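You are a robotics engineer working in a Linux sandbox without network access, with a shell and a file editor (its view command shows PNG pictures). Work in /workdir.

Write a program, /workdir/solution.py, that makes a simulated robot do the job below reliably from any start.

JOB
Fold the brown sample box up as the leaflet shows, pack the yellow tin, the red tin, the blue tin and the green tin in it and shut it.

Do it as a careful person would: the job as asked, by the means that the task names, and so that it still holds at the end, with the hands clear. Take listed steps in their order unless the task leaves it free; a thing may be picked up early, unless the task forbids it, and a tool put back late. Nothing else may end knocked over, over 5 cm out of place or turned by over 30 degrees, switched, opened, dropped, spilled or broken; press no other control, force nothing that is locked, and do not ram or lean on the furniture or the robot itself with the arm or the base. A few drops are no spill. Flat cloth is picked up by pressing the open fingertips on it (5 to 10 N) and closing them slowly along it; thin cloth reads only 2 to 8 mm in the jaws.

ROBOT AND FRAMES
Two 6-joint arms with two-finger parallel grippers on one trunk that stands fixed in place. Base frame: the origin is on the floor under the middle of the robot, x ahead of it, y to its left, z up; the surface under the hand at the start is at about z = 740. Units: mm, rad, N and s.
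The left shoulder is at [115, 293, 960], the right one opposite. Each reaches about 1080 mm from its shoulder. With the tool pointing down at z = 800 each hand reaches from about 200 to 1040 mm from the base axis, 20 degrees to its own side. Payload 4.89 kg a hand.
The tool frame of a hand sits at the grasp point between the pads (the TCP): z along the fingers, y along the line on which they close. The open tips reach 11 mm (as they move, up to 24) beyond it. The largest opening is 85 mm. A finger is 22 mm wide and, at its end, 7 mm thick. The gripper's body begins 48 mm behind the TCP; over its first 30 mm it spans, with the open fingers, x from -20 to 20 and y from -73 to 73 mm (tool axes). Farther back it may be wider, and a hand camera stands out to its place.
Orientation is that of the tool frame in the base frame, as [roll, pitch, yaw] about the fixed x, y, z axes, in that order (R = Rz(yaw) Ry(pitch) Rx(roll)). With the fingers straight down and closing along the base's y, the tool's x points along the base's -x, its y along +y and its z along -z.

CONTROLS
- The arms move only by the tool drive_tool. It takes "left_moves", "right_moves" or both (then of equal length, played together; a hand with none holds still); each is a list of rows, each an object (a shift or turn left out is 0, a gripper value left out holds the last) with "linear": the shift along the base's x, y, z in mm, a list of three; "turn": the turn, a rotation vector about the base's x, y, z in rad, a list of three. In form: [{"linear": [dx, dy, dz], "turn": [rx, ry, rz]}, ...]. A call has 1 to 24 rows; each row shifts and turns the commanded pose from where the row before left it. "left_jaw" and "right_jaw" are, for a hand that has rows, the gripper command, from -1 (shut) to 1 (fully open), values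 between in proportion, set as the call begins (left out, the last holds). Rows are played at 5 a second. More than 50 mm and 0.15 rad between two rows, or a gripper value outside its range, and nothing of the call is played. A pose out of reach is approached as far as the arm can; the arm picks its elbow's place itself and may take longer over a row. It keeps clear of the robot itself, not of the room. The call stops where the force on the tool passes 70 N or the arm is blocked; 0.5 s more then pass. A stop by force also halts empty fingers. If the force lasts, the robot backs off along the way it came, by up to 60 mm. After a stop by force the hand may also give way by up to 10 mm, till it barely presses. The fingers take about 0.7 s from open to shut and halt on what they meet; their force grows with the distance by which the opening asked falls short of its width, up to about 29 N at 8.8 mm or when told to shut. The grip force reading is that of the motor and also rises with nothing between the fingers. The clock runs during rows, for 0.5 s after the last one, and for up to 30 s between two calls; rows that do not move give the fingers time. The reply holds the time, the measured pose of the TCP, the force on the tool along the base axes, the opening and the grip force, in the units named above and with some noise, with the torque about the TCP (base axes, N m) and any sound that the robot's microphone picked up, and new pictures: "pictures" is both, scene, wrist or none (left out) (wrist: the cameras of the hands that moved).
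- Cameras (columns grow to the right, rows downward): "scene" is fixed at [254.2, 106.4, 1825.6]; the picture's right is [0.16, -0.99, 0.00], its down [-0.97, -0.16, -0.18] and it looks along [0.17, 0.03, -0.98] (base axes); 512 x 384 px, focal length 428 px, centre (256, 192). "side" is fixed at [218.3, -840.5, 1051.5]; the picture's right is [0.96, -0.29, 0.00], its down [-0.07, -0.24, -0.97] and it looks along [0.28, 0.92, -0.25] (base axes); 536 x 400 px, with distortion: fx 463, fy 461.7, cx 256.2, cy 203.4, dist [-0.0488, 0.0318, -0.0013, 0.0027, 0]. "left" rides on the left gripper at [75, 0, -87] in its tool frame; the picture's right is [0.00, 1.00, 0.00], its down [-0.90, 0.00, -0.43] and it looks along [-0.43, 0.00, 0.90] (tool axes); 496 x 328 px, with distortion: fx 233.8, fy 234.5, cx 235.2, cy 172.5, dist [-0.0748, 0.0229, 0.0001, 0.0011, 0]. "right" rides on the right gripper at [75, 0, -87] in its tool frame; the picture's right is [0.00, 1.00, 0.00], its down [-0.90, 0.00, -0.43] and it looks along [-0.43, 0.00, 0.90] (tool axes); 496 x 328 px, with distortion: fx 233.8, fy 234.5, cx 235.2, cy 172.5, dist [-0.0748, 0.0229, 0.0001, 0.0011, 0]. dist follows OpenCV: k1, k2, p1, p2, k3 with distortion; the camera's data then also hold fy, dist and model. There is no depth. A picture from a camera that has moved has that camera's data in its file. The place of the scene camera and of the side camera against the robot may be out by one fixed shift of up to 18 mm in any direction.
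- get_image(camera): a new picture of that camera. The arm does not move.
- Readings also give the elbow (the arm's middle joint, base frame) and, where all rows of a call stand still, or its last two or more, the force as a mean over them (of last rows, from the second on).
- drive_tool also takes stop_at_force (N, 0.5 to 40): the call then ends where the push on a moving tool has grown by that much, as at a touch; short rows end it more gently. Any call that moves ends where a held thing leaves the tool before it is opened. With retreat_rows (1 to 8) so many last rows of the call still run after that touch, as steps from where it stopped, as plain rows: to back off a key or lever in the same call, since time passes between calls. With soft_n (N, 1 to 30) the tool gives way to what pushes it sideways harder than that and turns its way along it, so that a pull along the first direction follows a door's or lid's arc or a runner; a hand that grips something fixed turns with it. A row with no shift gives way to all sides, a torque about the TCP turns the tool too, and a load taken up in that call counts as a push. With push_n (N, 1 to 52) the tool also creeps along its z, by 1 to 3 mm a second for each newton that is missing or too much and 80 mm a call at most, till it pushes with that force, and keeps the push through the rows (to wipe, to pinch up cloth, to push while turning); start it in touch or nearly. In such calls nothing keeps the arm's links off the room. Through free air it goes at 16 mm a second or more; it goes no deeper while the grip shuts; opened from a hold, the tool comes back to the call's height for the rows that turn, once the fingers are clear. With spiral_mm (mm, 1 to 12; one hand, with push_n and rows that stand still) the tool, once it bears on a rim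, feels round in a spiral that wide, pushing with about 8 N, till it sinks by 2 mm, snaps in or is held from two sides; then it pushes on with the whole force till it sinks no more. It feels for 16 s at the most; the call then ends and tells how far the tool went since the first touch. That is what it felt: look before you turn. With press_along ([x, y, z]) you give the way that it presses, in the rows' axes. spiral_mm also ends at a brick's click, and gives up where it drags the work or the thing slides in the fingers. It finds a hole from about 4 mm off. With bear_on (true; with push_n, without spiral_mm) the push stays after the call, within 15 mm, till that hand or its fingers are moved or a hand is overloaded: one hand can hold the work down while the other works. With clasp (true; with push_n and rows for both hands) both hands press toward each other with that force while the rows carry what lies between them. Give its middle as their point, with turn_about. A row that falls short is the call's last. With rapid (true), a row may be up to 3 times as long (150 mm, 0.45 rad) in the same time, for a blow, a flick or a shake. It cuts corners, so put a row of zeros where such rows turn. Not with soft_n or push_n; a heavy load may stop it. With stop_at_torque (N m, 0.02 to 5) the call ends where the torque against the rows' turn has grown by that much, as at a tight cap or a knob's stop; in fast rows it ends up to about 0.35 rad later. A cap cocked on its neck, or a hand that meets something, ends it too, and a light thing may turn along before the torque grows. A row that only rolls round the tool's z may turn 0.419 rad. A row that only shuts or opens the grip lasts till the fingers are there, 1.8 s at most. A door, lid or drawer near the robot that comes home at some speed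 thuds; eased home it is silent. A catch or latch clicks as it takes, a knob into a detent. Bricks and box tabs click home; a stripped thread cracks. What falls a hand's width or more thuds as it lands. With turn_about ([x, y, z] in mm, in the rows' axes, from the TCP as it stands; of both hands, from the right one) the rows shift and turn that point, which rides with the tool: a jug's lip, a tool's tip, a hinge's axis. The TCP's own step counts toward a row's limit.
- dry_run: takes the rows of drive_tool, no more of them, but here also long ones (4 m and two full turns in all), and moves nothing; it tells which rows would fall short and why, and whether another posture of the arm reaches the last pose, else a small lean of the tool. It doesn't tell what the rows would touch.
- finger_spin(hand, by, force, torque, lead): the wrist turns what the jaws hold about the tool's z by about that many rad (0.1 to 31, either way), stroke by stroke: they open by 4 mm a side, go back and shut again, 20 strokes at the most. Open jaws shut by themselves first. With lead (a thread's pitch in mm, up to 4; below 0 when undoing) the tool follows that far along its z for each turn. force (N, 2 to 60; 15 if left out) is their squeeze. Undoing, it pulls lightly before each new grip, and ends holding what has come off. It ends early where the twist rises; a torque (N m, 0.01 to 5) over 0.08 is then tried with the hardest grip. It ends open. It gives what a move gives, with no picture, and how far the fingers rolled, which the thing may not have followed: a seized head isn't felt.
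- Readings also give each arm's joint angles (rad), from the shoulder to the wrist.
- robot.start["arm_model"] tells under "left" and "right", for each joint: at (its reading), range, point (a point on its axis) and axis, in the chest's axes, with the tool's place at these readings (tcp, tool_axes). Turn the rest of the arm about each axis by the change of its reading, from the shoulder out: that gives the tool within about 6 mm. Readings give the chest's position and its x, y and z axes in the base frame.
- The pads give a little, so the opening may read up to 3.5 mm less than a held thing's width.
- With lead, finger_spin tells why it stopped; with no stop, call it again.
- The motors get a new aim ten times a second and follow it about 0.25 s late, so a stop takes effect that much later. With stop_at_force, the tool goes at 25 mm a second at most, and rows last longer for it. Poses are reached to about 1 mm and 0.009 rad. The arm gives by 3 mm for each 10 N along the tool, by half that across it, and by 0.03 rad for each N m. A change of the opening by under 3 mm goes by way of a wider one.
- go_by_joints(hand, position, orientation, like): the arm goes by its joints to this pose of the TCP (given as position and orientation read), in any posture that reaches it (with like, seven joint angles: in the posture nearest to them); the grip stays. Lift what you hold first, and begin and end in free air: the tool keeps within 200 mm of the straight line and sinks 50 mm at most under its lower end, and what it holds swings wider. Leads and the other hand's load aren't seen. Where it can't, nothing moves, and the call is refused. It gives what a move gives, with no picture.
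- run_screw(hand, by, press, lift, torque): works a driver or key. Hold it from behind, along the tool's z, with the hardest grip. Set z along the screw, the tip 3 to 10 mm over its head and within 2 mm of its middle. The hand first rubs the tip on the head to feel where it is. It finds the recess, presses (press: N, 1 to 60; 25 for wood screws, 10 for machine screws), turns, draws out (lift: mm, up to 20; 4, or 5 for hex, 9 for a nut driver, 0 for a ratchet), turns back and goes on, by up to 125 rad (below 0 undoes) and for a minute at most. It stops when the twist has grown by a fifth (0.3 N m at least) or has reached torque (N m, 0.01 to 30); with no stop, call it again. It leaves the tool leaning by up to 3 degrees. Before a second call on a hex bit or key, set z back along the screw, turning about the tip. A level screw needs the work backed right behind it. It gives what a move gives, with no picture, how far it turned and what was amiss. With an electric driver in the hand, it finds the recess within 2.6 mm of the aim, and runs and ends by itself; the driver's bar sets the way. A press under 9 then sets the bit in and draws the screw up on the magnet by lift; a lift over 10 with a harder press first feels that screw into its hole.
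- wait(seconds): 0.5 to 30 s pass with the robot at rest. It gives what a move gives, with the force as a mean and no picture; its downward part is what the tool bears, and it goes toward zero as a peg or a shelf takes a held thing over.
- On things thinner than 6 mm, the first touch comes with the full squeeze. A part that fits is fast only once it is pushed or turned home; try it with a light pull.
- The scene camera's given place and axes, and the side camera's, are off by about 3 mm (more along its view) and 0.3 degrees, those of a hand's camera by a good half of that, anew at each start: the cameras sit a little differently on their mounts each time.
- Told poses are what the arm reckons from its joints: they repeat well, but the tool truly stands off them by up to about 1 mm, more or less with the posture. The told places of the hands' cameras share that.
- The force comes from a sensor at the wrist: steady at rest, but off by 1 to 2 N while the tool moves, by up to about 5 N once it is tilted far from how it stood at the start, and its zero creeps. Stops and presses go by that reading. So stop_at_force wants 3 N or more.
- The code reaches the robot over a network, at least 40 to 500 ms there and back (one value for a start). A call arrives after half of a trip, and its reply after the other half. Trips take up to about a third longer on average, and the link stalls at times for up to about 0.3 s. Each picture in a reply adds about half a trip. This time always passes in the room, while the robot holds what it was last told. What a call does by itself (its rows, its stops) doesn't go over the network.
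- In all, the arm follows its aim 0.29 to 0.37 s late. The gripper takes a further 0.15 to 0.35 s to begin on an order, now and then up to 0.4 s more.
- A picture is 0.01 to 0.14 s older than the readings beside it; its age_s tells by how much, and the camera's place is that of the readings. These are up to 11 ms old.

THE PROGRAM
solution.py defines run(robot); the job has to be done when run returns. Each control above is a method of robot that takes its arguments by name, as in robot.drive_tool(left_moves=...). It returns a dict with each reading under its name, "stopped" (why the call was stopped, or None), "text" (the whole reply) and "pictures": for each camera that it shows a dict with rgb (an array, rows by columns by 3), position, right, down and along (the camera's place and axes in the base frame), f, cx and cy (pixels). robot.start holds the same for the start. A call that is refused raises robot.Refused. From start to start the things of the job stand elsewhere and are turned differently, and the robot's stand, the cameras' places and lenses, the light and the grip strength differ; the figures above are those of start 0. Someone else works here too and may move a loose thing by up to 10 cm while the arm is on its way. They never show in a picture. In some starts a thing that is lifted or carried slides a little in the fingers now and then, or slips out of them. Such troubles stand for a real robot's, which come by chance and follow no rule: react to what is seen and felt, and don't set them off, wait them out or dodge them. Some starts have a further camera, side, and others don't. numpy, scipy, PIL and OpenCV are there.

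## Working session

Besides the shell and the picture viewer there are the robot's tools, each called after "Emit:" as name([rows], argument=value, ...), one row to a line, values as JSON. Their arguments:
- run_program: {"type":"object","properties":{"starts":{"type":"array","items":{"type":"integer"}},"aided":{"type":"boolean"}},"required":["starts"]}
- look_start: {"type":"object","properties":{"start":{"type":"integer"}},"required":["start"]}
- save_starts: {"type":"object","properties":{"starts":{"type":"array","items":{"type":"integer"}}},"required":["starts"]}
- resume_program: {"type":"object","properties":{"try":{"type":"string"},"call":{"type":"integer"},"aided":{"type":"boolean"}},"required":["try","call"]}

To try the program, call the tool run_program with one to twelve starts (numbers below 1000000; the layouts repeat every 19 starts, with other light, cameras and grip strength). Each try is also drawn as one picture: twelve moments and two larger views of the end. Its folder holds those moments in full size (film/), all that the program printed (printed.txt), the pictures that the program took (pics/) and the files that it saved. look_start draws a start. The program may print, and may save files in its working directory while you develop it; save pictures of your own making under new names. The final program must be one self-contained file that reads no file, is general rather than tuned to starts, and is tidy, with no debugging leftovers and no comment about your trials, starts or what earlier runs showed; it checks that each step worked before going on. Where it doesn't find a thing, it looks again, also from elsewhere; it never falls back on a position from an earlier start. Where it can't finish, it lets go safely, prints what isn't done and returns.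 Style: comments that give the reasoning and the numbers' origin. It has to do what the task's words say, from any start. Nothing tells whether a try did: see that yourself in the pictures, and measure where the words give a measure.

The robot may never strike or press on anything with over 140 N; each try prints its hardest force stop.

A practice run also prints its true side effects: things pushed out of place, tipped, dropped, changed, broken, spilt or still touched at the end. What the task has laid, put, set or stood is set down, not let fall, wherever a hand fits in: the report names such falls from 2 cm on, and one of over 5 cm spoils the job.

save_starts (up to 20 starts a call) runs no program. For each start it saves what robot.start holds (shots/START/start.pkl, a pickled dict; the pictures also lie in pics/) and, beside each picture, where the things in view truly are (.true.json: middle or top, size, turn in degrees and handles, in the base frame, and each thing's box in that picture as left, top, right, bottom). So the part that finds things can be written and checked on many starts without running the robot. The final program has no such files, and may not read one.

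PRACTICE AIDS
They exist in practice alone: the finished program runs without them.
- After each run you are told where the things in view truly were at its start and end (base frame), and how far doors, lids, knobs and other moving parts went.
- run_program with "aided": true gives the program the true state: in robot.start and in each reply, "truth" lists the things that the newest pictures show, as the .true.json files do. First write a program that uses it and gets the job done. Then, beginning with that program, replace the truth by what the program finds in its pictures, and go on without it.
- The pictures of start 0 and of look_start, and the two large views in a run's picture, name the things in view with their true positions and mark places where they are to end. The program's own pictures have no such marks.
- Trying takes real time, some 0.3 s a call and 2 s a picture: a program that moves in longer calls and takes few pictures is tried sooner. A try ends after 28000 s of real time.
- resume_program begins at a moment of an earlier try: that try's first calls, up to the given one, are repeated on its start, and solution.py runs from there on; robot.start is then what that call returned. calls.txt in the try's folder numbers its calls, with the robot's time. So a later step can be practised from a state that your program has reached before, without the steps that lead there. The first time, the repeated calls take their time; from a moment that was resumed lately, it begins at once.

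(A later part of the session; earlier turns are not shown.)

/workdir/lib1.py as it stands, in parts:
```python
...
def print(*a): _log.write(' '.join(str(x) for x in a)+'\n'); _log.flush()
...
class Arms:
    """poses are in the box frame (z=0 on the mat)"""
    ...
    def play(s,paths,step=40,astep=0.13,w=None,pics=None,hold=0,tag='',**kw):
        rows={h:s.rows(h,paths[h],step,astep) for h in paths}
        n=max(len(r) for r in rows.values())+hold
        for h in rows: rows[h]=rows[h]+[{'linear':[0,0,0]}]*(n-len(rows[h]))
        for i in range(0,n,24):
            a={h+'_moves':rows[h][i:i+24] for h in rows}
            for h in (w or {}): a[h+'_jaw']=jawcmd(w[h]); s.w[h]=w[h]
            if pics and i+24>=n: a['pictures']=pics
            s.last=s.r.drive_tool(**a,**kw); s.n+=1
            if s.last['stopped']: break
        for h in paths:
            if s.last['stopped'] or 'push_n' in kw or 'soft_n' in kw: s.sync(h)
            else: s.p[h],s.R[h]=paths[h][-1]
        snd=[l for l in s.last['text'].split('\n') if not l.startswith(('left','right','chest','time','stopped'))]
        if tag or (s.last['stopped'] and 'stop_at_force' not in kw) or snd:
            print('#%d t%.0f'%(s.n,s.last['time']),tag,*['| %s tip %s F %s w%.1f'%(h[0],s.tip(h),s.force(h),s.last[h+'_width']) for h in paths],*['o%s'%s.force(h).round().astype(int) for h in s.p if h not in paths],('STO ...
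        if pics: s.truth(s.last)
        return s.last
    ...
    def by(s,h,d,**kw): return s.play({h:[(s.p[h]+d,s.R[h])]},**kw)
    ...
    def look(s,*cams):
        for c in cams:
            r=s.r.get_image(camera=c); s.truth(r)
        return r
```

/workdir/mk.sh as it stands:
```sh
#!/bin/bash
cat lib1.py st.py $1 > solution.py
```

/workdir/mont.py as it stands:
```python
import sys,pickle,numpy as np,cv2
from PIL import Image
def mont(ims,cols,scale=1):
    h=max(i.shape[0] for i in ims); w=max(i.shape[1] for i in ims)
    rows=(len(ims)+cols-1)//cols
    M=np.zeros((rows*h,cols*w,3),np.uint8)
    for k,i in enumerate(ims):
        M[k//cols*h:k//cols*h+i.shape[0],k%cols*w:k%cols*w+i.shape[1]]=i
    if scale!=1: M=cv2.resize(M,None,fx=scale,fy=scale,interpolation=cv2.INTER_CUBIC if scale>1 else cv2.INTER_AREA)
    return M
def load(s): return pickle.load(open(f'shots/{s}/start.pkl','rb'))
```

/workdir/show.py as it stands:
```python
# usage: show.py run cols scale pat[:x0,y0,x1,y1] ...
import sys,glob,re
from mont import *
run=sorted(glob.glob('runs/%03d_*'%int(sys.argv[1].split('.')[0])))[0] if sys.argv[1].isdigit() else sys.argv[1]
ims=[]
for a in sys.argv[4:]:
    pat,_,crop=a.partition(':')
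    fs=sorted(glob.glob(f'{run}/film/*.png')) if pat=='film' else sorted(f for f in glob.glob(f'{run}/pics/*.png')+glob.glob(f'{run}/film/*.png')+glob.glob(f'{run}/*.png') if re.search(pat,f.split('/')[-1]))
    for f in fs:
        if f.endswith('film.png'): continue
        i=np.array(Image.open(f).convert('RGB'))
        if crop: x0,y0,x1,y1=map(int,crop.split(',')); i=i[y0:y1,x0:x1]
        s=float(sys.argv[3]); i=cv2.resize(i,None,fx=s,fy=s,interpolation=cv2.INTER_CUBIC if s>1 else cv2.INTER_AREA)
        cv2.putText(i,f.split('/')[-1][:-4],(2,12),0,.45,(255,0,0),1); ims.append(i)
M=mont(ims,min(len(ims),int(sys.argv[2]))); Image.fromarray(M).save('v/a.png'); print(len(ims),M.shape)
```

```bash
/workdir/lg
```

```text
runs/011_start0
Rs pre 4 w 30 in u47.2 z-0.2 N10.2 Fz4.3; u46.8 z-0.2 N8.8 Fz1.2; u46.7 z-0.2 N8.6 Fz1.0; u46.3 z0.1 N7.5 Fz-0.4; u46.3 z2.3 N6.5 Fz-0.7; u46.1 z4.2 N6.9 Fz-1.2; u45.6 z7.4 N6.1 Fz-1.9; u44.9 z10.1 N5.7 Fz-2.3; u43.8 z14.5 N6.2 Fz-1.9;
Ls pre 2 w 30 in u50.0 z-0.1 N9.2 Fz1.9; u49.6 z-0.1 N9.2 Fz-0.7; u49.5 z0.5 N7.7 Fz-1.1; u49.3 z1.7 N7.8 Fz-1.7; u49.4 z3.6 N7.5 Fz-1.5; u49.0 z5.6 N6.9 Fz-1.7; u48.5 z8.3 N7.6 Fz-2.3; u47.8 z12.0 N9.2 Fz-2.1; u46.7 z15.2 N8.3 Fz-2.6;
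Lw pre 4 w 0 in u41.1 z0.1 N14.3 Fz0.0; u41.0 z0.8 N14.1 Fz-0.6; u41.1 z1.7 N13.7 Fz-0.9; u40.8 z3.1 N13.9 Fz-1.6; u40.4 z4.3 N13.7 Fz-1.0; u40.1 z6.5 N13.9 Fz-1.6; u39.8 z9.5 N13.1 Fz-1.6; u38.8 z13.1 N13.2 Fz-1.1; u37.2 z17.2 N12.9 Fz0.2;
#53 t82 | r tip [-136.8 -196. 1.7] F [3.2 1.1 2.2] w0.0 o[0 -1 1] STOP row 1 (right hand): passed its limit stops so far: 1, the hardest at 70 N
#54 t83 | r tip [-135.4 -195.5 5.7] F [7. 1.2 5.3] w0.0 o[3 3 -1] STOP row 3 (right hand): passed its limit stops so far: 2, the hardest at 70 N
#55 t85 | r tip [-136.1 -195.5 3.] F [3.7 0.3 2.1] w0.0 o[1 2 -1] STOP row 1 (right hand): passed its limit stops so far: 3, the hardest at 70 N
#56 t86 | r tip [-128.1 -195.5 12.5] F [0.2 -0.4 -0.4] w0.0 o[0 0 0] stops so far: 3, the hardest at 70 N
Rw pre 3 w 0 in u42.4 z4.0 N-7.0 Fz5.3; u43.1 z1.3 N-3.7 Fz2.1; u35.1 z10.8 N-0.2 Fz-0.4;
#57 t88 | r tip [-139.2 -195.4 49.1] F [0.4 -0. 0.2] w0.0 o[0 -1 -2] stops so far: 3, the hardest at 70 N
#58 t92 | r tip [-0.9 -301.5 97.7] F [-0.4 -0.2 0.] w30.1 o[0 0 0] stops so far: 3, the hardest at 70 N
#59 t94 | r tip [-1.8 -305.1 49.] F [0.3 -0.4 -0.5] w60.2 o[1 -1 0] stops so far: 3, the hardest at 70 N
#60 t95 | r tip [-1.1 -303.3 3.] F [0. -0.1 0.1] w60.2 o[0 -1 -1] stops so far: 3, the hardest at 70 N
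#61 t96 | r tip [-1. -303.3 0.7] F [-0.3 -0.2 0.9] w60.2 o[0 -1 0] STOP row 1 (right hand): changed by as muc stops so far: 3, the hardest at 70 N
#62 t99 | r tip [-0.3 -291.9 0.7] F [0.2 -2.3 2.7] w60.2 o[0 0 -1] stops so far: 3, the hardest at 70 N
#63 t100 | r tip [-0.3 -291.8 0.7] F [0.1 -0.3 0.] w60.2 o[0 -1 0] stops so far: 3, the hardest at 70 N
#64 t101 | r tip [-0. -291.9 1.6] F [-0.1 -0.4 -0.3] w60.2 o[0 0 -1] stops so far: 3, the hardest at 70 N
#65 t103 | r tip [0. -292.2 2.8] F [0.1 -0.6 -0.4] w60.2 o[0 0 -1] stops so far: 3, the hardest at 70 N
#66 t104 | r tip [0.1 -291.9 4.5] F [-0.1 -0.1 -0.7] w60.2 o[0 0 -1] stops so far: 3, the hardest at 70 N
#67 t105 | r tip [-0.2 -291. 6.8] F [-0.1 -0.5 -0.1] w60.2 o[0 0 -1] stops so far: 3, the hardest at 70 N
#68 t107 | r tip [-0.1 -290.9 9.6] F [-0.3 0.2 -0.5] w60.2 o[-1 0 -1] stops so far: 3, the hardest at 70 N
#69 t108 | r tip [-0.5 -290.3 12.7] F [0.7 0.4 -0.5] w60.2 o[0 0 -1] stops so far: 3, the hardest at 70 N
#70 t109 | r tip [-0.1 -288. 16.9] F [0.3 -0.2 0.1] w60.2 o[0 0 -2] stops so far: 3, the hardest at 70 N
Fl pre 4 w 60 in u35.9 z-0.0 N2.3 Fz2.7; u35.8 z-0.0 N0.3 Fz0.0; u35.9 z0.9 N0.4 Fz-0.3; u36.2 z2.1 N0.6 Fz-0.4; u35.9 z3.8 N0.1 Fz-0.7; u35.0 z6.1 N0.5 Fz-0.1; u34.9 z8.9 N-0.2 Fz-0.5; u34.3 z12.0 N-0.4 Fz-0.5; u32.0 z16.2 N0.2 Fz0.1;
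#71 t111 | r tip [-0.7 -300.7 50.] F [0.1 -0.1 -1.] w60.2 o[0 0 -1] stops so far: 3, the hardest at 70 N
 T: box [8.2 4.7 2.] dyaw 0 tilt 0; Lw 7 Ls 3
197.58285117149353
```

```bash
cd /workdir; ls runs/011_start0/film | tr '\n' ' '; sed -n 48,56p runs/011_start0/calls.txt | tr '\n' ';'; python3 show.py 11 2 1 '^0[5-8]_.*s'
```

```text
00_0s.png 01_11s.png 02_22s.png 03_28s.png 04_39s.png 05_50s.png 06_63s.png 07_74s.png 08_87s.png 09_92s.png 10_104s.png 11_111s.png 48 74.0 s drive_tool;49 75.4 s drive_tool;50 77.5 s drive_tool;51 79.7 s drive_tool;52 81.2 s drive_tool;53 82.3 s drive_tool;54 83.4 s drive_tool;55 84.6 s drive_tool;56 86.5 s drive_tool;4 (800, 1280, 3)
```

View /workdir/v/a.png

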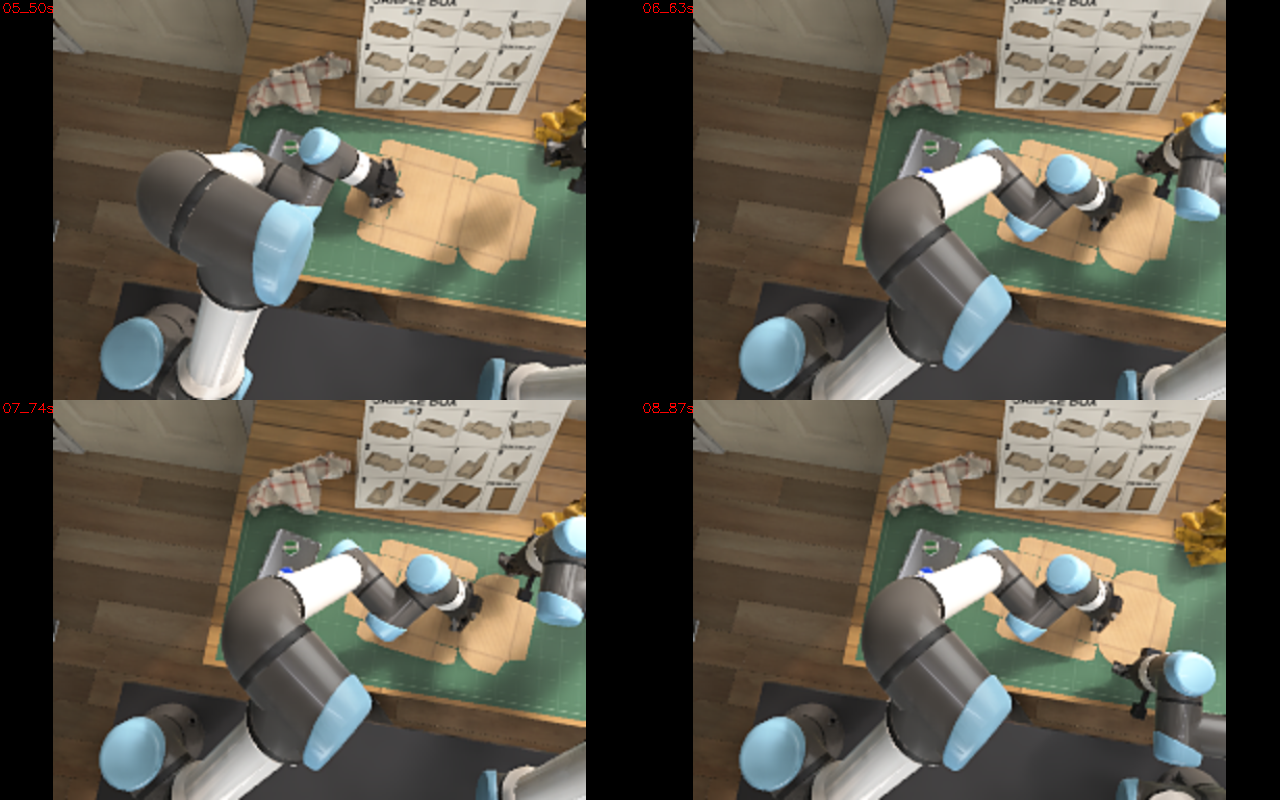

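```bash
cd /workdir; sed -i "s/'time','stopped'))/'time','stopped','stops so'))/" lib1.py; cat > e3.py <<'E'
def run(robot):
    A=Arms(robot,(468.3,-99.6),-7.3)
    print(robot.start['text']); A.look('side','right')
    for i in range(4):
        r=A.by(B,[0,0,-1],hold=2,tag='down'); print(r['right_joint angles'])
    A.by(B,[0,0,4],hold=2,tag='up')
    r=A.by(B,[0,0,-12],stop_at_force=3,tag='touch'); print(r['text']); A.look('side')
E
./mk.sh e3.py
```

```text
(no output)
```

Emit:
resume_program(try="011_start0", call=52, aided=true)

```text
start 0: the program ran to its end; ended at 90 s after 9 calls; force stops 1, the hardest at 70 N; side effects: sample box lid is still touched; picture: runs/012_start0/film.png
truly, at the start (base frame, mm): brown sample box middle [468.0, -100.0, 741.0], turned 173.0 degrees; yellow tin middle [343.0, 262.0, 754.0], turned -122.0 degrees; brown sample box inside top [468.0, -101.0, 743.0], turned 173.0 degrees; red tin middle [413.0, 264.0, 754.0], turned -108.0 degrees; blue tin middle [478.0, 234.0, 754.0], turned -94.0 degrees; green tin middle [548.0, 235.0, 754.0], turned -80.0 degrees; brown sample box left front ear middle [590.0, -19.0, 741.0], turned to -0.0 degrees (shut 90.0, open 0.0); brown sample box front wall middle [480.0, -7.0, 741.0], turned to -0.0 degrees (shut 90.0, open 0.0); brown sample box wall top middle [483.0, 20.0, 741.0], turned to -0.0 degrees (shut 90.0, open 0.0); brown sample box left side middle [578.0, -113.0, 741.0], turned to 0.0 degrees (shut 90.0, open 0.0); brown sample box inner wall middle [487.0, 47.0, 741.0], turned to 0.0 degrees (shut 90.0, open 0.0); sample box leaflet middle [805.0, -105.0, 873.0], turned -83.0 degrees; brown sample box left back ear middle [566.0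, -205.0, 741.0], turned to 0.0 degrees (shut 90.0, open 0.0); brown sample box right front ear middle [370.0, 9.0, 741.0], turned to -0.0 degrees (shut 90.0, open 0.0); brown sample box back wall middle [457.0, -192.0, 741.0], turned to -0.0 degrees (shut 90.0, open 0.0); brown sample box right side middle [358.0, -86.0, 741.0], turned to 0.0 degrees (shut 90.0, open 0.0)
truly, at the end (base frame, mm): brown sample box middle [472.0, -99.0, 742.0], turned 173.0 degrees; red tin middle [413.0, 264.0, 754.0], turned -108.0 degrees; blue tin middle [478.0, 234.0, 754.0], turned -94.0 degrees; green tin middle [548.0, 235.0, 754.0], turned -80.0 degrees; brown sample box back wall middle [460.0, -192.0, 742.0], turned to -0.0 degrees (shut 90.0, open 0.0); brown sample box right lid wing middle [350.0, -269.0, 742.0], turned to 0.5 degrees (shut 90.0, open 0.0); brown sample box lid middle [449.0, -279.0, 741.0], turned to 0.0 degrees (shut 90.0, open 0.0); brown sample box right back ear middle [351.0, -177.0, 742.0], turned to 0.0 degrees (shut 90.0, open 0.0); brown sample box left back ear middle [570.0, -205.0, 743.0], turned to 0.0 degrees (shut 90.0, open 0.0); brown sample box left lid wing middle [548.0, -295.0, 744.0], turned to 7.3 degrees (shut 90.0, open 0.0); brown sample box lid flap middle [438.0, -362.0, 741.0], turned to -0.0 degrees (shut 90.0, open 0.0); brown sample box right side middle [363.0, -85.0, 742.0], turned to 0.2 degrees (shut 90.0, open 0.0); brown sample box left side middle [582.0, -114.0, 743.0], turned to 3.1 degrees (shut 90.0, open 0.0); brown sample box front wall middle [484.0, -7.0, 742.0], turned to 0.0 degrees (shut 90.0, open 0.0); brown sample box right front ear middle [375.0, 9.0, 742.0], turned to 0.0 degrees (shut 90.0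, open 0.0); brown sample box wall top middle [488.0, 20.0, 742.0], turned to -0.0 degrees (shut 90.0, open 0.0)
truly, parts that move: brown sample box left front ear turns from 90 (shut) to 0 (open) degrees: -0 at the start, -0 to -0 on the way, 0 at the end; brown sample box front wall turns from 90 (shut) to 0 (open) degrees: -0 at the start, -0 to 0.1 on the way, 0 at the end; brown sample box wall top turns from 90 (shut) to 0 (open) degrees: -0 at the start, -0 to -0 on the way, -0 at the end; brown sample box left side turns from 90 (shut) to 0 (open) degrees: 0 at the start, 0 to 18.1 on the way, 3.1 at the end; brown sample box inner wall turns from 90 (shut) to 0 (open) degrees: 0 at the start, 0 to 0 on the way, -0 at the end; brown sample box left back ear turns from 90 (shut) to 0 (open) degrees: 0 at the start, 0 to 0 on the way, 0 at the end; brown sample box right front ear turns from 90 (shut) to 0 (open) degrees: -0 at the start, -0 to -0 on the way, 0 at the end; brown sample box back wall turns from 90 (shut) to 0 (open) degrees: -0 at the start, -0.2 to -0 on the way, -0 at the end
```

```bash
/workdir/lg | grep -v '^left\|^chest'; cd /workdir; python3 show.py 12 3 1 '_side'
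```

```text
runs/012_start0
time: 81.2
right_position: [307.1, -275.9, 767.1]
right_orientation: [3.14, 0.0, 3.02]
right_ft_force: [0.3, 0.1, 0.2]
right_mean force: [0.66, 0.16, 0.16]
right_moment: [-0.02, 0.04, 0.01]
right_width: 0.0
right_grasp_force: 21.7
right_joint angles: [0.037, 0.087, 0.0, 2.754, 2.84, 1.567, 0.159]
right_elbow: [96.8, -412.1, 1383.1]
right joints allow a turn about the tool's z of: [2.793, -3.142]
 T: box [1.7 -0.2 2.] dyaw -1 tilt 0; Lw 7 Ls 3
 T: box [1.7 -0.2 2.] dyaw -1 tilt 0; Lw 7 Ls 3
#1 t83 down | r tip [-137.5 -195.3 3.5] F [0.1 -0.3 0.] w0.0 o[-5 3 30] 
[0.037, 0.087, 0.0, 2.754, 2.84, 1.567, 0.159]
#2 t84 down | r tip [-136.9 -195.6 2.1] F [0.4 -0. 0.3] w0.0 o[-4 3 30] 
[0.035, 0.096, 0.0, 2.754, 2.85, 1.567, 0.157]
#3 t86 down | r tip [-137.4 -195.4 1.3] F [0.5 -0. 0.4] w0.0 o[-5 3 30] 
[0.037, 0.099, 0.0, 2.756, 2.855, 1.567, 0.159]
#4 t87 down | r tip [-136.8 -195.8 0.2] F [0.7 0.4 1.5] w0.0 o[-4 3 30] 
[0.035, 0.106, 0.0, 2.756, 2.862, 1.567, 0.157]
#5 t88 up | r tip [-137.2 -195.7 3.5] F [0.4 -0. -0.3] w0.0 o[-4 3 29] 
#6 t89 touch | r tip [-137.8 -195.9 1.8] F [0.3 0.5 1.6] w0.0 o[0 -2 6] STOP row 1 (right hand): passed its limit 
time: 89.4
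right_position: [306.8, -276.4, 765.5]
right_orientation: [3.14, -0.005, 3.018]
right_ft_force: [0.4, 0.5, 1.6]
right_moment: [-0.07, 0.08, -0.01]
right_width: 0.0
right_grasp_force: 21.5
right_joint angles: [0.037, 0.091, 0.0, 2.756, 2.845, 1.569, 0.159]
right_elbow: [99.0, -412.0, 1383.2]
right joints allow a turn about the tool's z of: [2.793, -3.142]
stops so far: 1, the hardest at 70 N
stopped in row 1 (right hand): the force on the tool passed its limit at 70 N (the readings are from after the stop); the commanded pose is now the measured one
 T: box [3.6 1.1 2.] dyaw 0 tilt 0; Lw 7 Ls 3
2 (400, 1072, 3)
```

View /workdir/v/a.png

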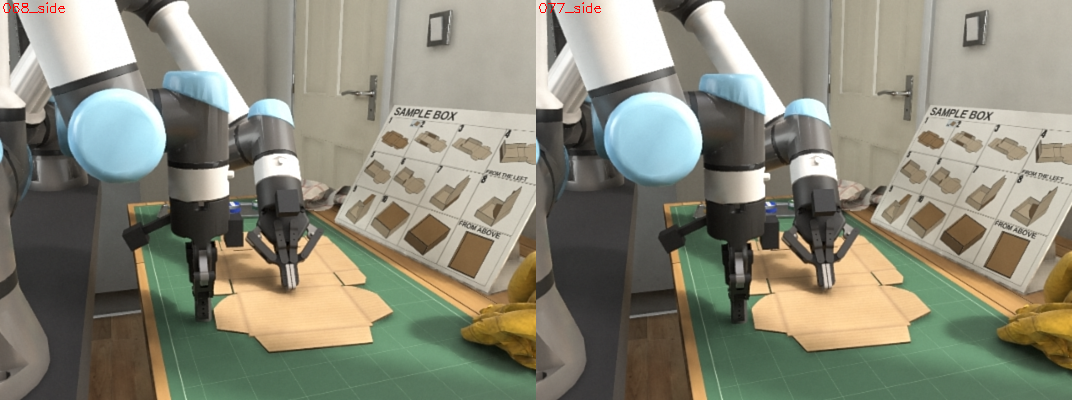

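```bash
cd /workdir && ls && cat lib1.py st.py
```

```text
e1.py
e2.py
e3.py
geo.py
lg
lib0.py
lib1.py
lst.py
mk.sh
mont.py
pics
runs
shots
show.py
solution.py
st.py
start0
v
import numpy as np, cv2, pickle, time, json
from scipy.spatial.transform import Rotation as Rot
np.set_printoptions(precision=1,suppress=True,linewidth=200)
rad=np.radians
_log=open('log.txt','w')
def print(*a): _log.write(' '.join(str(x) for x in a)+'\n'); _log.flush()
def unit(v):
    v=np.asarray(v,float); return v/np.linalg.norm(v)
def frame(z,y=None,x=None):
    z=unit(z)
    if y is not None:
        y=np.asarray(y,float); y=unit(y-z*(y@z)); x=np.cross(y,z)
    else:
        x=np.asarray(x,float); x=unit(x-z*(x@z)); y=np.cross(z,x)
    return np.column_stack([x,y,z])
def rv(v): return Rot.from_rotvec(v).as_matrix()
def RX(d): return rv([rad(d),0,0])
def RY(d): return rv([0,rad(d),0])
def RZ(d): return rv([0,0,rad(d)])
DOWN=np.diag([-1.,1,-1])
def tipz(w): return 24-57.15+np.sqrt(57.15**2-(w/2-5.5)**2)
def jawcmd(w): return float(np.clip(w/42.5-1,-1,1))
SHORT={'left side':'Ls','right side':'Rs','left front ear':'Lfe','right front ear':'Rfe','front wall':'FW','wall top':'WT','inner wall':'IW','left back ear':'Lbe','right back ear':'Rbe','back wall':'BW','lid':'Lid','left lid wing':'Lw','right lid wing':'Rw','lid flap':'Fl'}
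class Arms:
    """poses are in the box frame (z=0 on the mat)"""
    def __init__(s,robot,O,ang):
        s.r=robot; s.last=robot.start; s.p={}; s.R={}; s.O=np.array([O[0],O[1],740.]); s.B=RZ(ang); s.n=0; s.both=True
        s.w={h:s.last[h+'_width'] for h in('left','right')}
        s.f0={h:np.zeros(3) for h in('left','right')}
        for h in('left','right'): s.sync(h)
    def meas(s,h):
        return s.B.T@(np.array(s.last[h+'_position'],float)-s.O), s.B.T@Rot.from_euler('xyz',s.last[h+'_orientation']).as_matrix()
    def sync(s,h): s.p[h],s.R[h]=s.meas(h)
    def rebase(s,O,ang):
        O=np.array([O[0],O[1],740.]); B=RZ(ang)
        for h in s.p:
            s.p[h]=B.T@(s.B@s.p[h]+s.O-O); s.R[h]=B.T@s.B@s.R[h]
        s.O,s.B=O,B
    def force(s,h): return s.B.T@np.array(s.last[h+'_ft_force'])-s.f0[h]
    def tare(s,h): s.f0[h]=s.B.T@np.array(s.last[h+'_ft_force'])
    def tip(s,h):
        p,R=s.meas(h); return p+R[:,2]*tipz(s.last[h+'_width'])
    def rows(s,h,path,step,astep):
        rows=[]; p0,R0=s.p[h],s.R[h]
        for p,R in path:
            d=p-p0; w=Rot.from_matrix(R@R0.T).as_rotvec()
            n=max(1,int(np.ceil(max(np.linalg.norm(d)/step,np.linalg.norm(w)/astep)-1e-6)))
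            rows+=[{'linear':(s.B@d/n).tolist(),'turn':(s.B@w/n).tolist()}]*n; p0,R0=p,R
        return rows
    def play(s,paths,step=40,astep=0.13,w=None,pics=None,hold=0,tag='',**kw):
        rows={h:s.rows(h,paths[h],step,astep) for h in paths}
        n=max(len(r) for r in rows.values())+hold
        for h in rows: rows[h]=rows[h]+[{'linear':[0,0,0]}]*(n-len(rows[h]))
        for i in range(0,n,24):
            a={h+'_moves':rows[h][i:i+24] for h in rows}
            for h in (w or {}): a[h+'_jaw']=jawcmd(w[h]); s.w[h]=w[h]
            if pics and i+24>=n: a['pictures']=pics
            s.last=s.r.drive_tool(**a,**kw); s.n+=1
            if s.last['stopped']: break
        for h in paths:
            if s.last['stopped'] or 'push_n' in kw or 'soft_n' in kw: s.sync(h)
            else: s.p[h],s.R[h]=paths[h][-1]
        snd=[l for l in s.last['text'].split('\n') if not l.startswith(('left','right','chest','time','stopped','stops so'))]
        if tag or (s.last['stopped'] and 'stop_at_force' not in kw) or snd:
            print('#%d t%.0f'%(s.n,s.last['time']),tag,*['| %s tip %s F %s w%.1f'%(h[0],s.tip(h),s.force(h),s.last[h+'_width']) for h in paths],*['o%s'%s.force(h).round().astype(int) for h in s.p if h not in paths],('STOP '+str(s.last['stopped'])[11:70].replace('the force on the tool ','')) if s.last['stopped'] else '',' '.join(snd)[:200])
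        if pics: s.truth(s.last)
        return s.last
    def tcp(s,h,tip,R,w=None,off=(0,0,0)):
        w=s.w[h] if w is None else w
        return np.array(tip,float)-R@(np.array(off,float)+[0,0,tipz(w)]),R
    def go(s,h,tip=None,R=None,w=None,off=(0,0,0),**kw):
        R=s.R[h] if R is None else R
        pose=(s.p[h],R) if tip is None else s.tcp(h,tip,R,w,off)
        return s.play({h:[pose]},w=None if w is None else {h:w},**kw)
    def by(s,h,d,**kw): return s.play({h:[(s.p[h]+d,s.R[h])]},**kw)
    def path(s,h,pts,off=(0,0,0),w=None,**kw):
        return s.play({h:[s.tcp(h,t,R,w,off) for t,R in pts]},w=None if w is None else {h:w},**kw)
    def truth(s,r):
        T=r.get('truth')
        if not T: return
        if isinstance(T,dict): T=T['things']
        o=[]
        for t in T:
            n=t['name'].replace('brown sample box ','')
            if n in SHORT and abs(t['now'])>0.7: o.append('%s %.0f'%(SHORT[n],t['now']))
            if n=='brown sample box':
                s.box=t; d=s.B.T@(np.array(t['centre'])-s.O); da=(t['yaw']+180-np.degrees(np.arctan2(s.B[1,0],s.B[0,0]))+180)%360-180
                if np.linalg.norm(d-[0,0,1])>1.4 or abs(da)>1 or t['tilt']: o.insert(0,'box %s dyaw %.0f tilt %s;'%(d,da,t['tilt']))
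        print('    T:',' '.join(o))
    def look(s,*cams):
        for c in cams:
            r=s.r.get_image(camera=c); s.truth(r)
        return r
F,B='left','right'
ALONG_Y=DOWN                 # closing line along box Y, camera to -X
def hold(A,h,x,y,R,w=0,n=30,z=18):
    A.go(h,[x,y,z+60],R,w=w)
    A.go(h,[x,y,z],R,hold=2,step=25); A.tare(h)
    A.by(h,[0,0,-20],stop_at_force=4)
    A.by(h,[0,0,0],hold=3,push_n=n,bear_on=True,press_along=[0,0,-1])
def fold_flap(A,h,hinge,out,L,R,top,w=30,r=33,dwell=10,pre=4,tag=''):
    """hinge: xy point on the crease, out: unit xy outward"""
    hinge=np.array([*hinge,0.]); out=np.array([*out,0.]); hw=11
    z=0.9
    def P(u,zz): return (hinge+out*(hw+u)+[0,0,z+zz],R)
    A.path(h,[P(L+8,70)],w=w); A.path(h,[P(L+8,5)],step=25,hold=2); A.tare(h)
    A.by(h,[0,0,-12],stop_at_force=3); z=A.tip(h)[2]
    A.path(h,[P(L+4,-1),P(L-pre,-1)],step=3,hold=2,tag=tag+' in')
    def Q(a): return P(r*np.cos(rad(a))+1.3*np.sin(rad(a)),r*np.sin(rad(a))-1.3*np.cos(rad(a))+1.3)
    pts=[P((L-pre)*np.cos(rad(a))+1.3*np.sin(rad(a)),(L-1)*np.sin(rad(a))) for a in range(0,41,5)]+[P(.54*L,.67*L),P(.42*L,.67*L)]
    A.path(h,pts,step=5,tag=tag+' up')
    A.path(h,[Q(a) for a in list(range(90,top,10))+[top]],step=10,hold=dwell,tag=tag+' over')
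    A.path(h,[Q(a) for a in range(top-10,99,-10)]+[P(5,L+20)],step=12)
def ear(A,h,sx,sy,R,end=8,dwell=8):
    z=24; w=52
    def P(xi,yr,zz=z): return ([sx*(xi+w/2),sy*(yr+11),zz],R)   # xi inner face of inner finger, yr its trailing edge
    A.path(h,[P(122,86,80)],w=w); A.path(h,[P(122,86)],step=25)
    A.path(h,[P(60,86),P(60,32)],step=10,hold=1,tag='ear swept')
    A.go(h,[sx*87,sy*43,z],R,w=end,hold=dwell,tag='ear squeezed',pics='wrist')
    A.path(h,[P(60,32)],w=w,hold=4)
    A.path(h,[P(60,60),P(60,70,70)],step=15)
```

```bash
cd /workdir && cat e2.py; cat show.py geo.py mont.py lg mk.sh; ls runs 2>/dev/null; ls -d */ 
```

```text
def trial(A,h,hinge,out,L,R,pre,w,fine,tag,dz=-1):
    hinge=np.array([*hinge,0.]); out=np.array([*out,0.]); hw=11
    z=0.9
    def P(u,zz): return (hinge+out*(hw+u)+[0,0,z+zz],R)
    A.path(h,[P(L+8,50)],w=w); A.path(h,[P(L+6,4)],step=25,hold=2); A.tare(h)
    A.by(h,[0,0,-12],stop_at_force=3); z=A.tip(h)[2]
    def rep(t):
        f=A.force(h); p=A.tip(h)-hinge
        return '%s u%.1f z%.1f N%.1f Fz%.1f;'%(t,p@out-hw,p[2]-z,f@out,f[2])
    A.path(h,[P(L+3,dz),P(L-pre,dz)],step=3,hold=2); o=[rep('in')]
    for zz in fine:
        A.path(h,[P(np.sqrt((L-pre)**2-zz*zz),zz)],step=5,hold=2); o.append(rep(''))
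    print(tag,'pre',pre,'w',w,*o)
    A.path(h,[P(L+5,zz),P(L+5,50)],step=25)
def run(robot):
    t0=time.time()
    A=Arms(robot,(468.3,-99.6),-7.3)
    hold(A,F,0,45,RX(-45)@RZ(-90)@DOWN)
    A.go(B,[-150,-15,100],DOWN,w=30)
    fine=(0,1,2,4,6,9,12,16)
    trial(A,B,(-86.5,-15),(-1,0),48,DOWN,4,30,fine,'Rs')
    trial(A,B,(86.5,-15),(1,0),48,DOWN,2,30,fine,'Ls')
    A.go(B,[150,-260,100],DOWN,w=30)
    A.by(F,[0,0,100]); A.sync(F)
    hold(A,F,0,-135,RX(-35)@RZ(-90)@DOWN)
    trial(A,B,(82,-195),(1,0),39.5,DOWN,4,0,fine,'Lw')
    trial(A,B,(-82,-195),(-1,0),39.5,DOWN,3,0,(8,14),'Rw')
    A.go(B,[0,-300,100],RZ(90)@DOWN,w=30)
    trial(A,B,(0,-245),(0,-1),40,RZ(90)@DOWN,4,60,fine,'Fl')
    A.look('side')
    print(time.time()-t0)
# usage: show.py run cols scale pat[:x0,y0,x1,y1] ...
import sys,glob,re
from mont import *
run=sorted(glob.glob('runs/%03d_*'%int(sys.argv[1].split('.')[0])))[0] if sys.argv[1].isdigit() else sys.argv[1]
ims=[]
for a in sys.argv[4:]:
    pat,_,crop=a.partition(':')
    fs=sorted(glob.glob(f'{run}/film/*.png')) if pat=='film' else sorted(f for f in glob.glob(f'{run}/pics/*.png')+glob.glob(f'{run}/film/*.png')+glob.glob(f'{run}/*.png') if re.search(pat,f.split('/')[-1]))
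    for f in fs:
        if f.endswith('film.png'): continue
        i=np.array(Image.open(f).convert('RGB'))
        if crop: x0,y0,x1,y1=map(int,crop.split(',')); i=i[y0:y1,x0:x1]
        s=float(sys.argv[3]); i=cv2.resize(i,None,fx=s,fy=s,interpolation=cv2.INTER_CUBIC if s>1 else cv2.INTER_AREA)
        cv2.putText(i,f.split('/')[-1][:-4],(2,12),0,.45,(255,0,0),1); ims.append(i)
M=mont(ims,min(len(ims),int(sys.argv[2]))); Image.fromarray(M).save('v/a.png'); print(len(ims),M.shape)
import json,numpy as np,cv2
from PIL import Image
def loadpic(path):
    j=json.load(open(path+'.json')); j={k:(np.array(v) if isinstance(v,list) else v) for k,v in j.items()}
    j['rgb']=np.array(Image.open(path+'.png').convert('RGB')); return j
def project(c,P):
    d=np.asarray(P,float)-c['position']; z=d@c['along']; x=d@c['right']/z; y=d@c['down']/z
    r2=x*x+y*y
    if 'dist' in c:
        k1,k2,p1,p2,k3=c['dist']; g=1+k1*r2+k2*r2*r2+k3*r2**3
        x,y=x*g+2*p1*x*y+p2*(r2+2*x*x),y*g+p1*(r2+2*y*y)+2*p2*x*y
    u=c['f']*x+c['cx']; v=c.get('fy',c['f'])*y+c['cy']
    bad=(z<1)|(r2>2.5)
    return np.where(bad,-1e4,u),np.where(bad,-1e4,v)
import sys,pickle,numpy as np,cv2
from PIL import Image
def mont(ims,cols,scale=1):
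    h=max(i.shape[0] for i in ims); w=max(i.shape[1] for i in ims)
    rows=(len(ims)+cols-1)//cols
    M=np.zeros((rows*h,cols*w,3),np.uint8)
    for k,i in enumerate(ims):
        M[k//cols*h:k//cols*h+i.shape[0],k%cols*w:k%cols*w+i.shape[1]]=i
    if scale!=1: M=cv2.resize(M,None,fx=scale,fy=scale,interpolation=cv2.INTER_CUBIC if scale>1 else cv2.INTER_AREA)
    return M
def load(s): return pickle.load(open(f'shots/{s}/start.pkl','rb'))
#!/bin/bash
cd /workdir; d=$(ls -d runs/* | tail -1); echo $d; cat $d/log.txt | sed 's/  */ /g; s/\[ /[/g; s/ \]/]/g'; tail -5 $d/printed.txt
#!/bin/bash
cat lib1.py st.py $1 > solution.py
002_start0
003_start0
004_start0
005_start0
006_start0
007_start0
008_start0
009_start0
010_start0
011_start0
012_start0
pics/
runs/
shots/
start0/
v/
```

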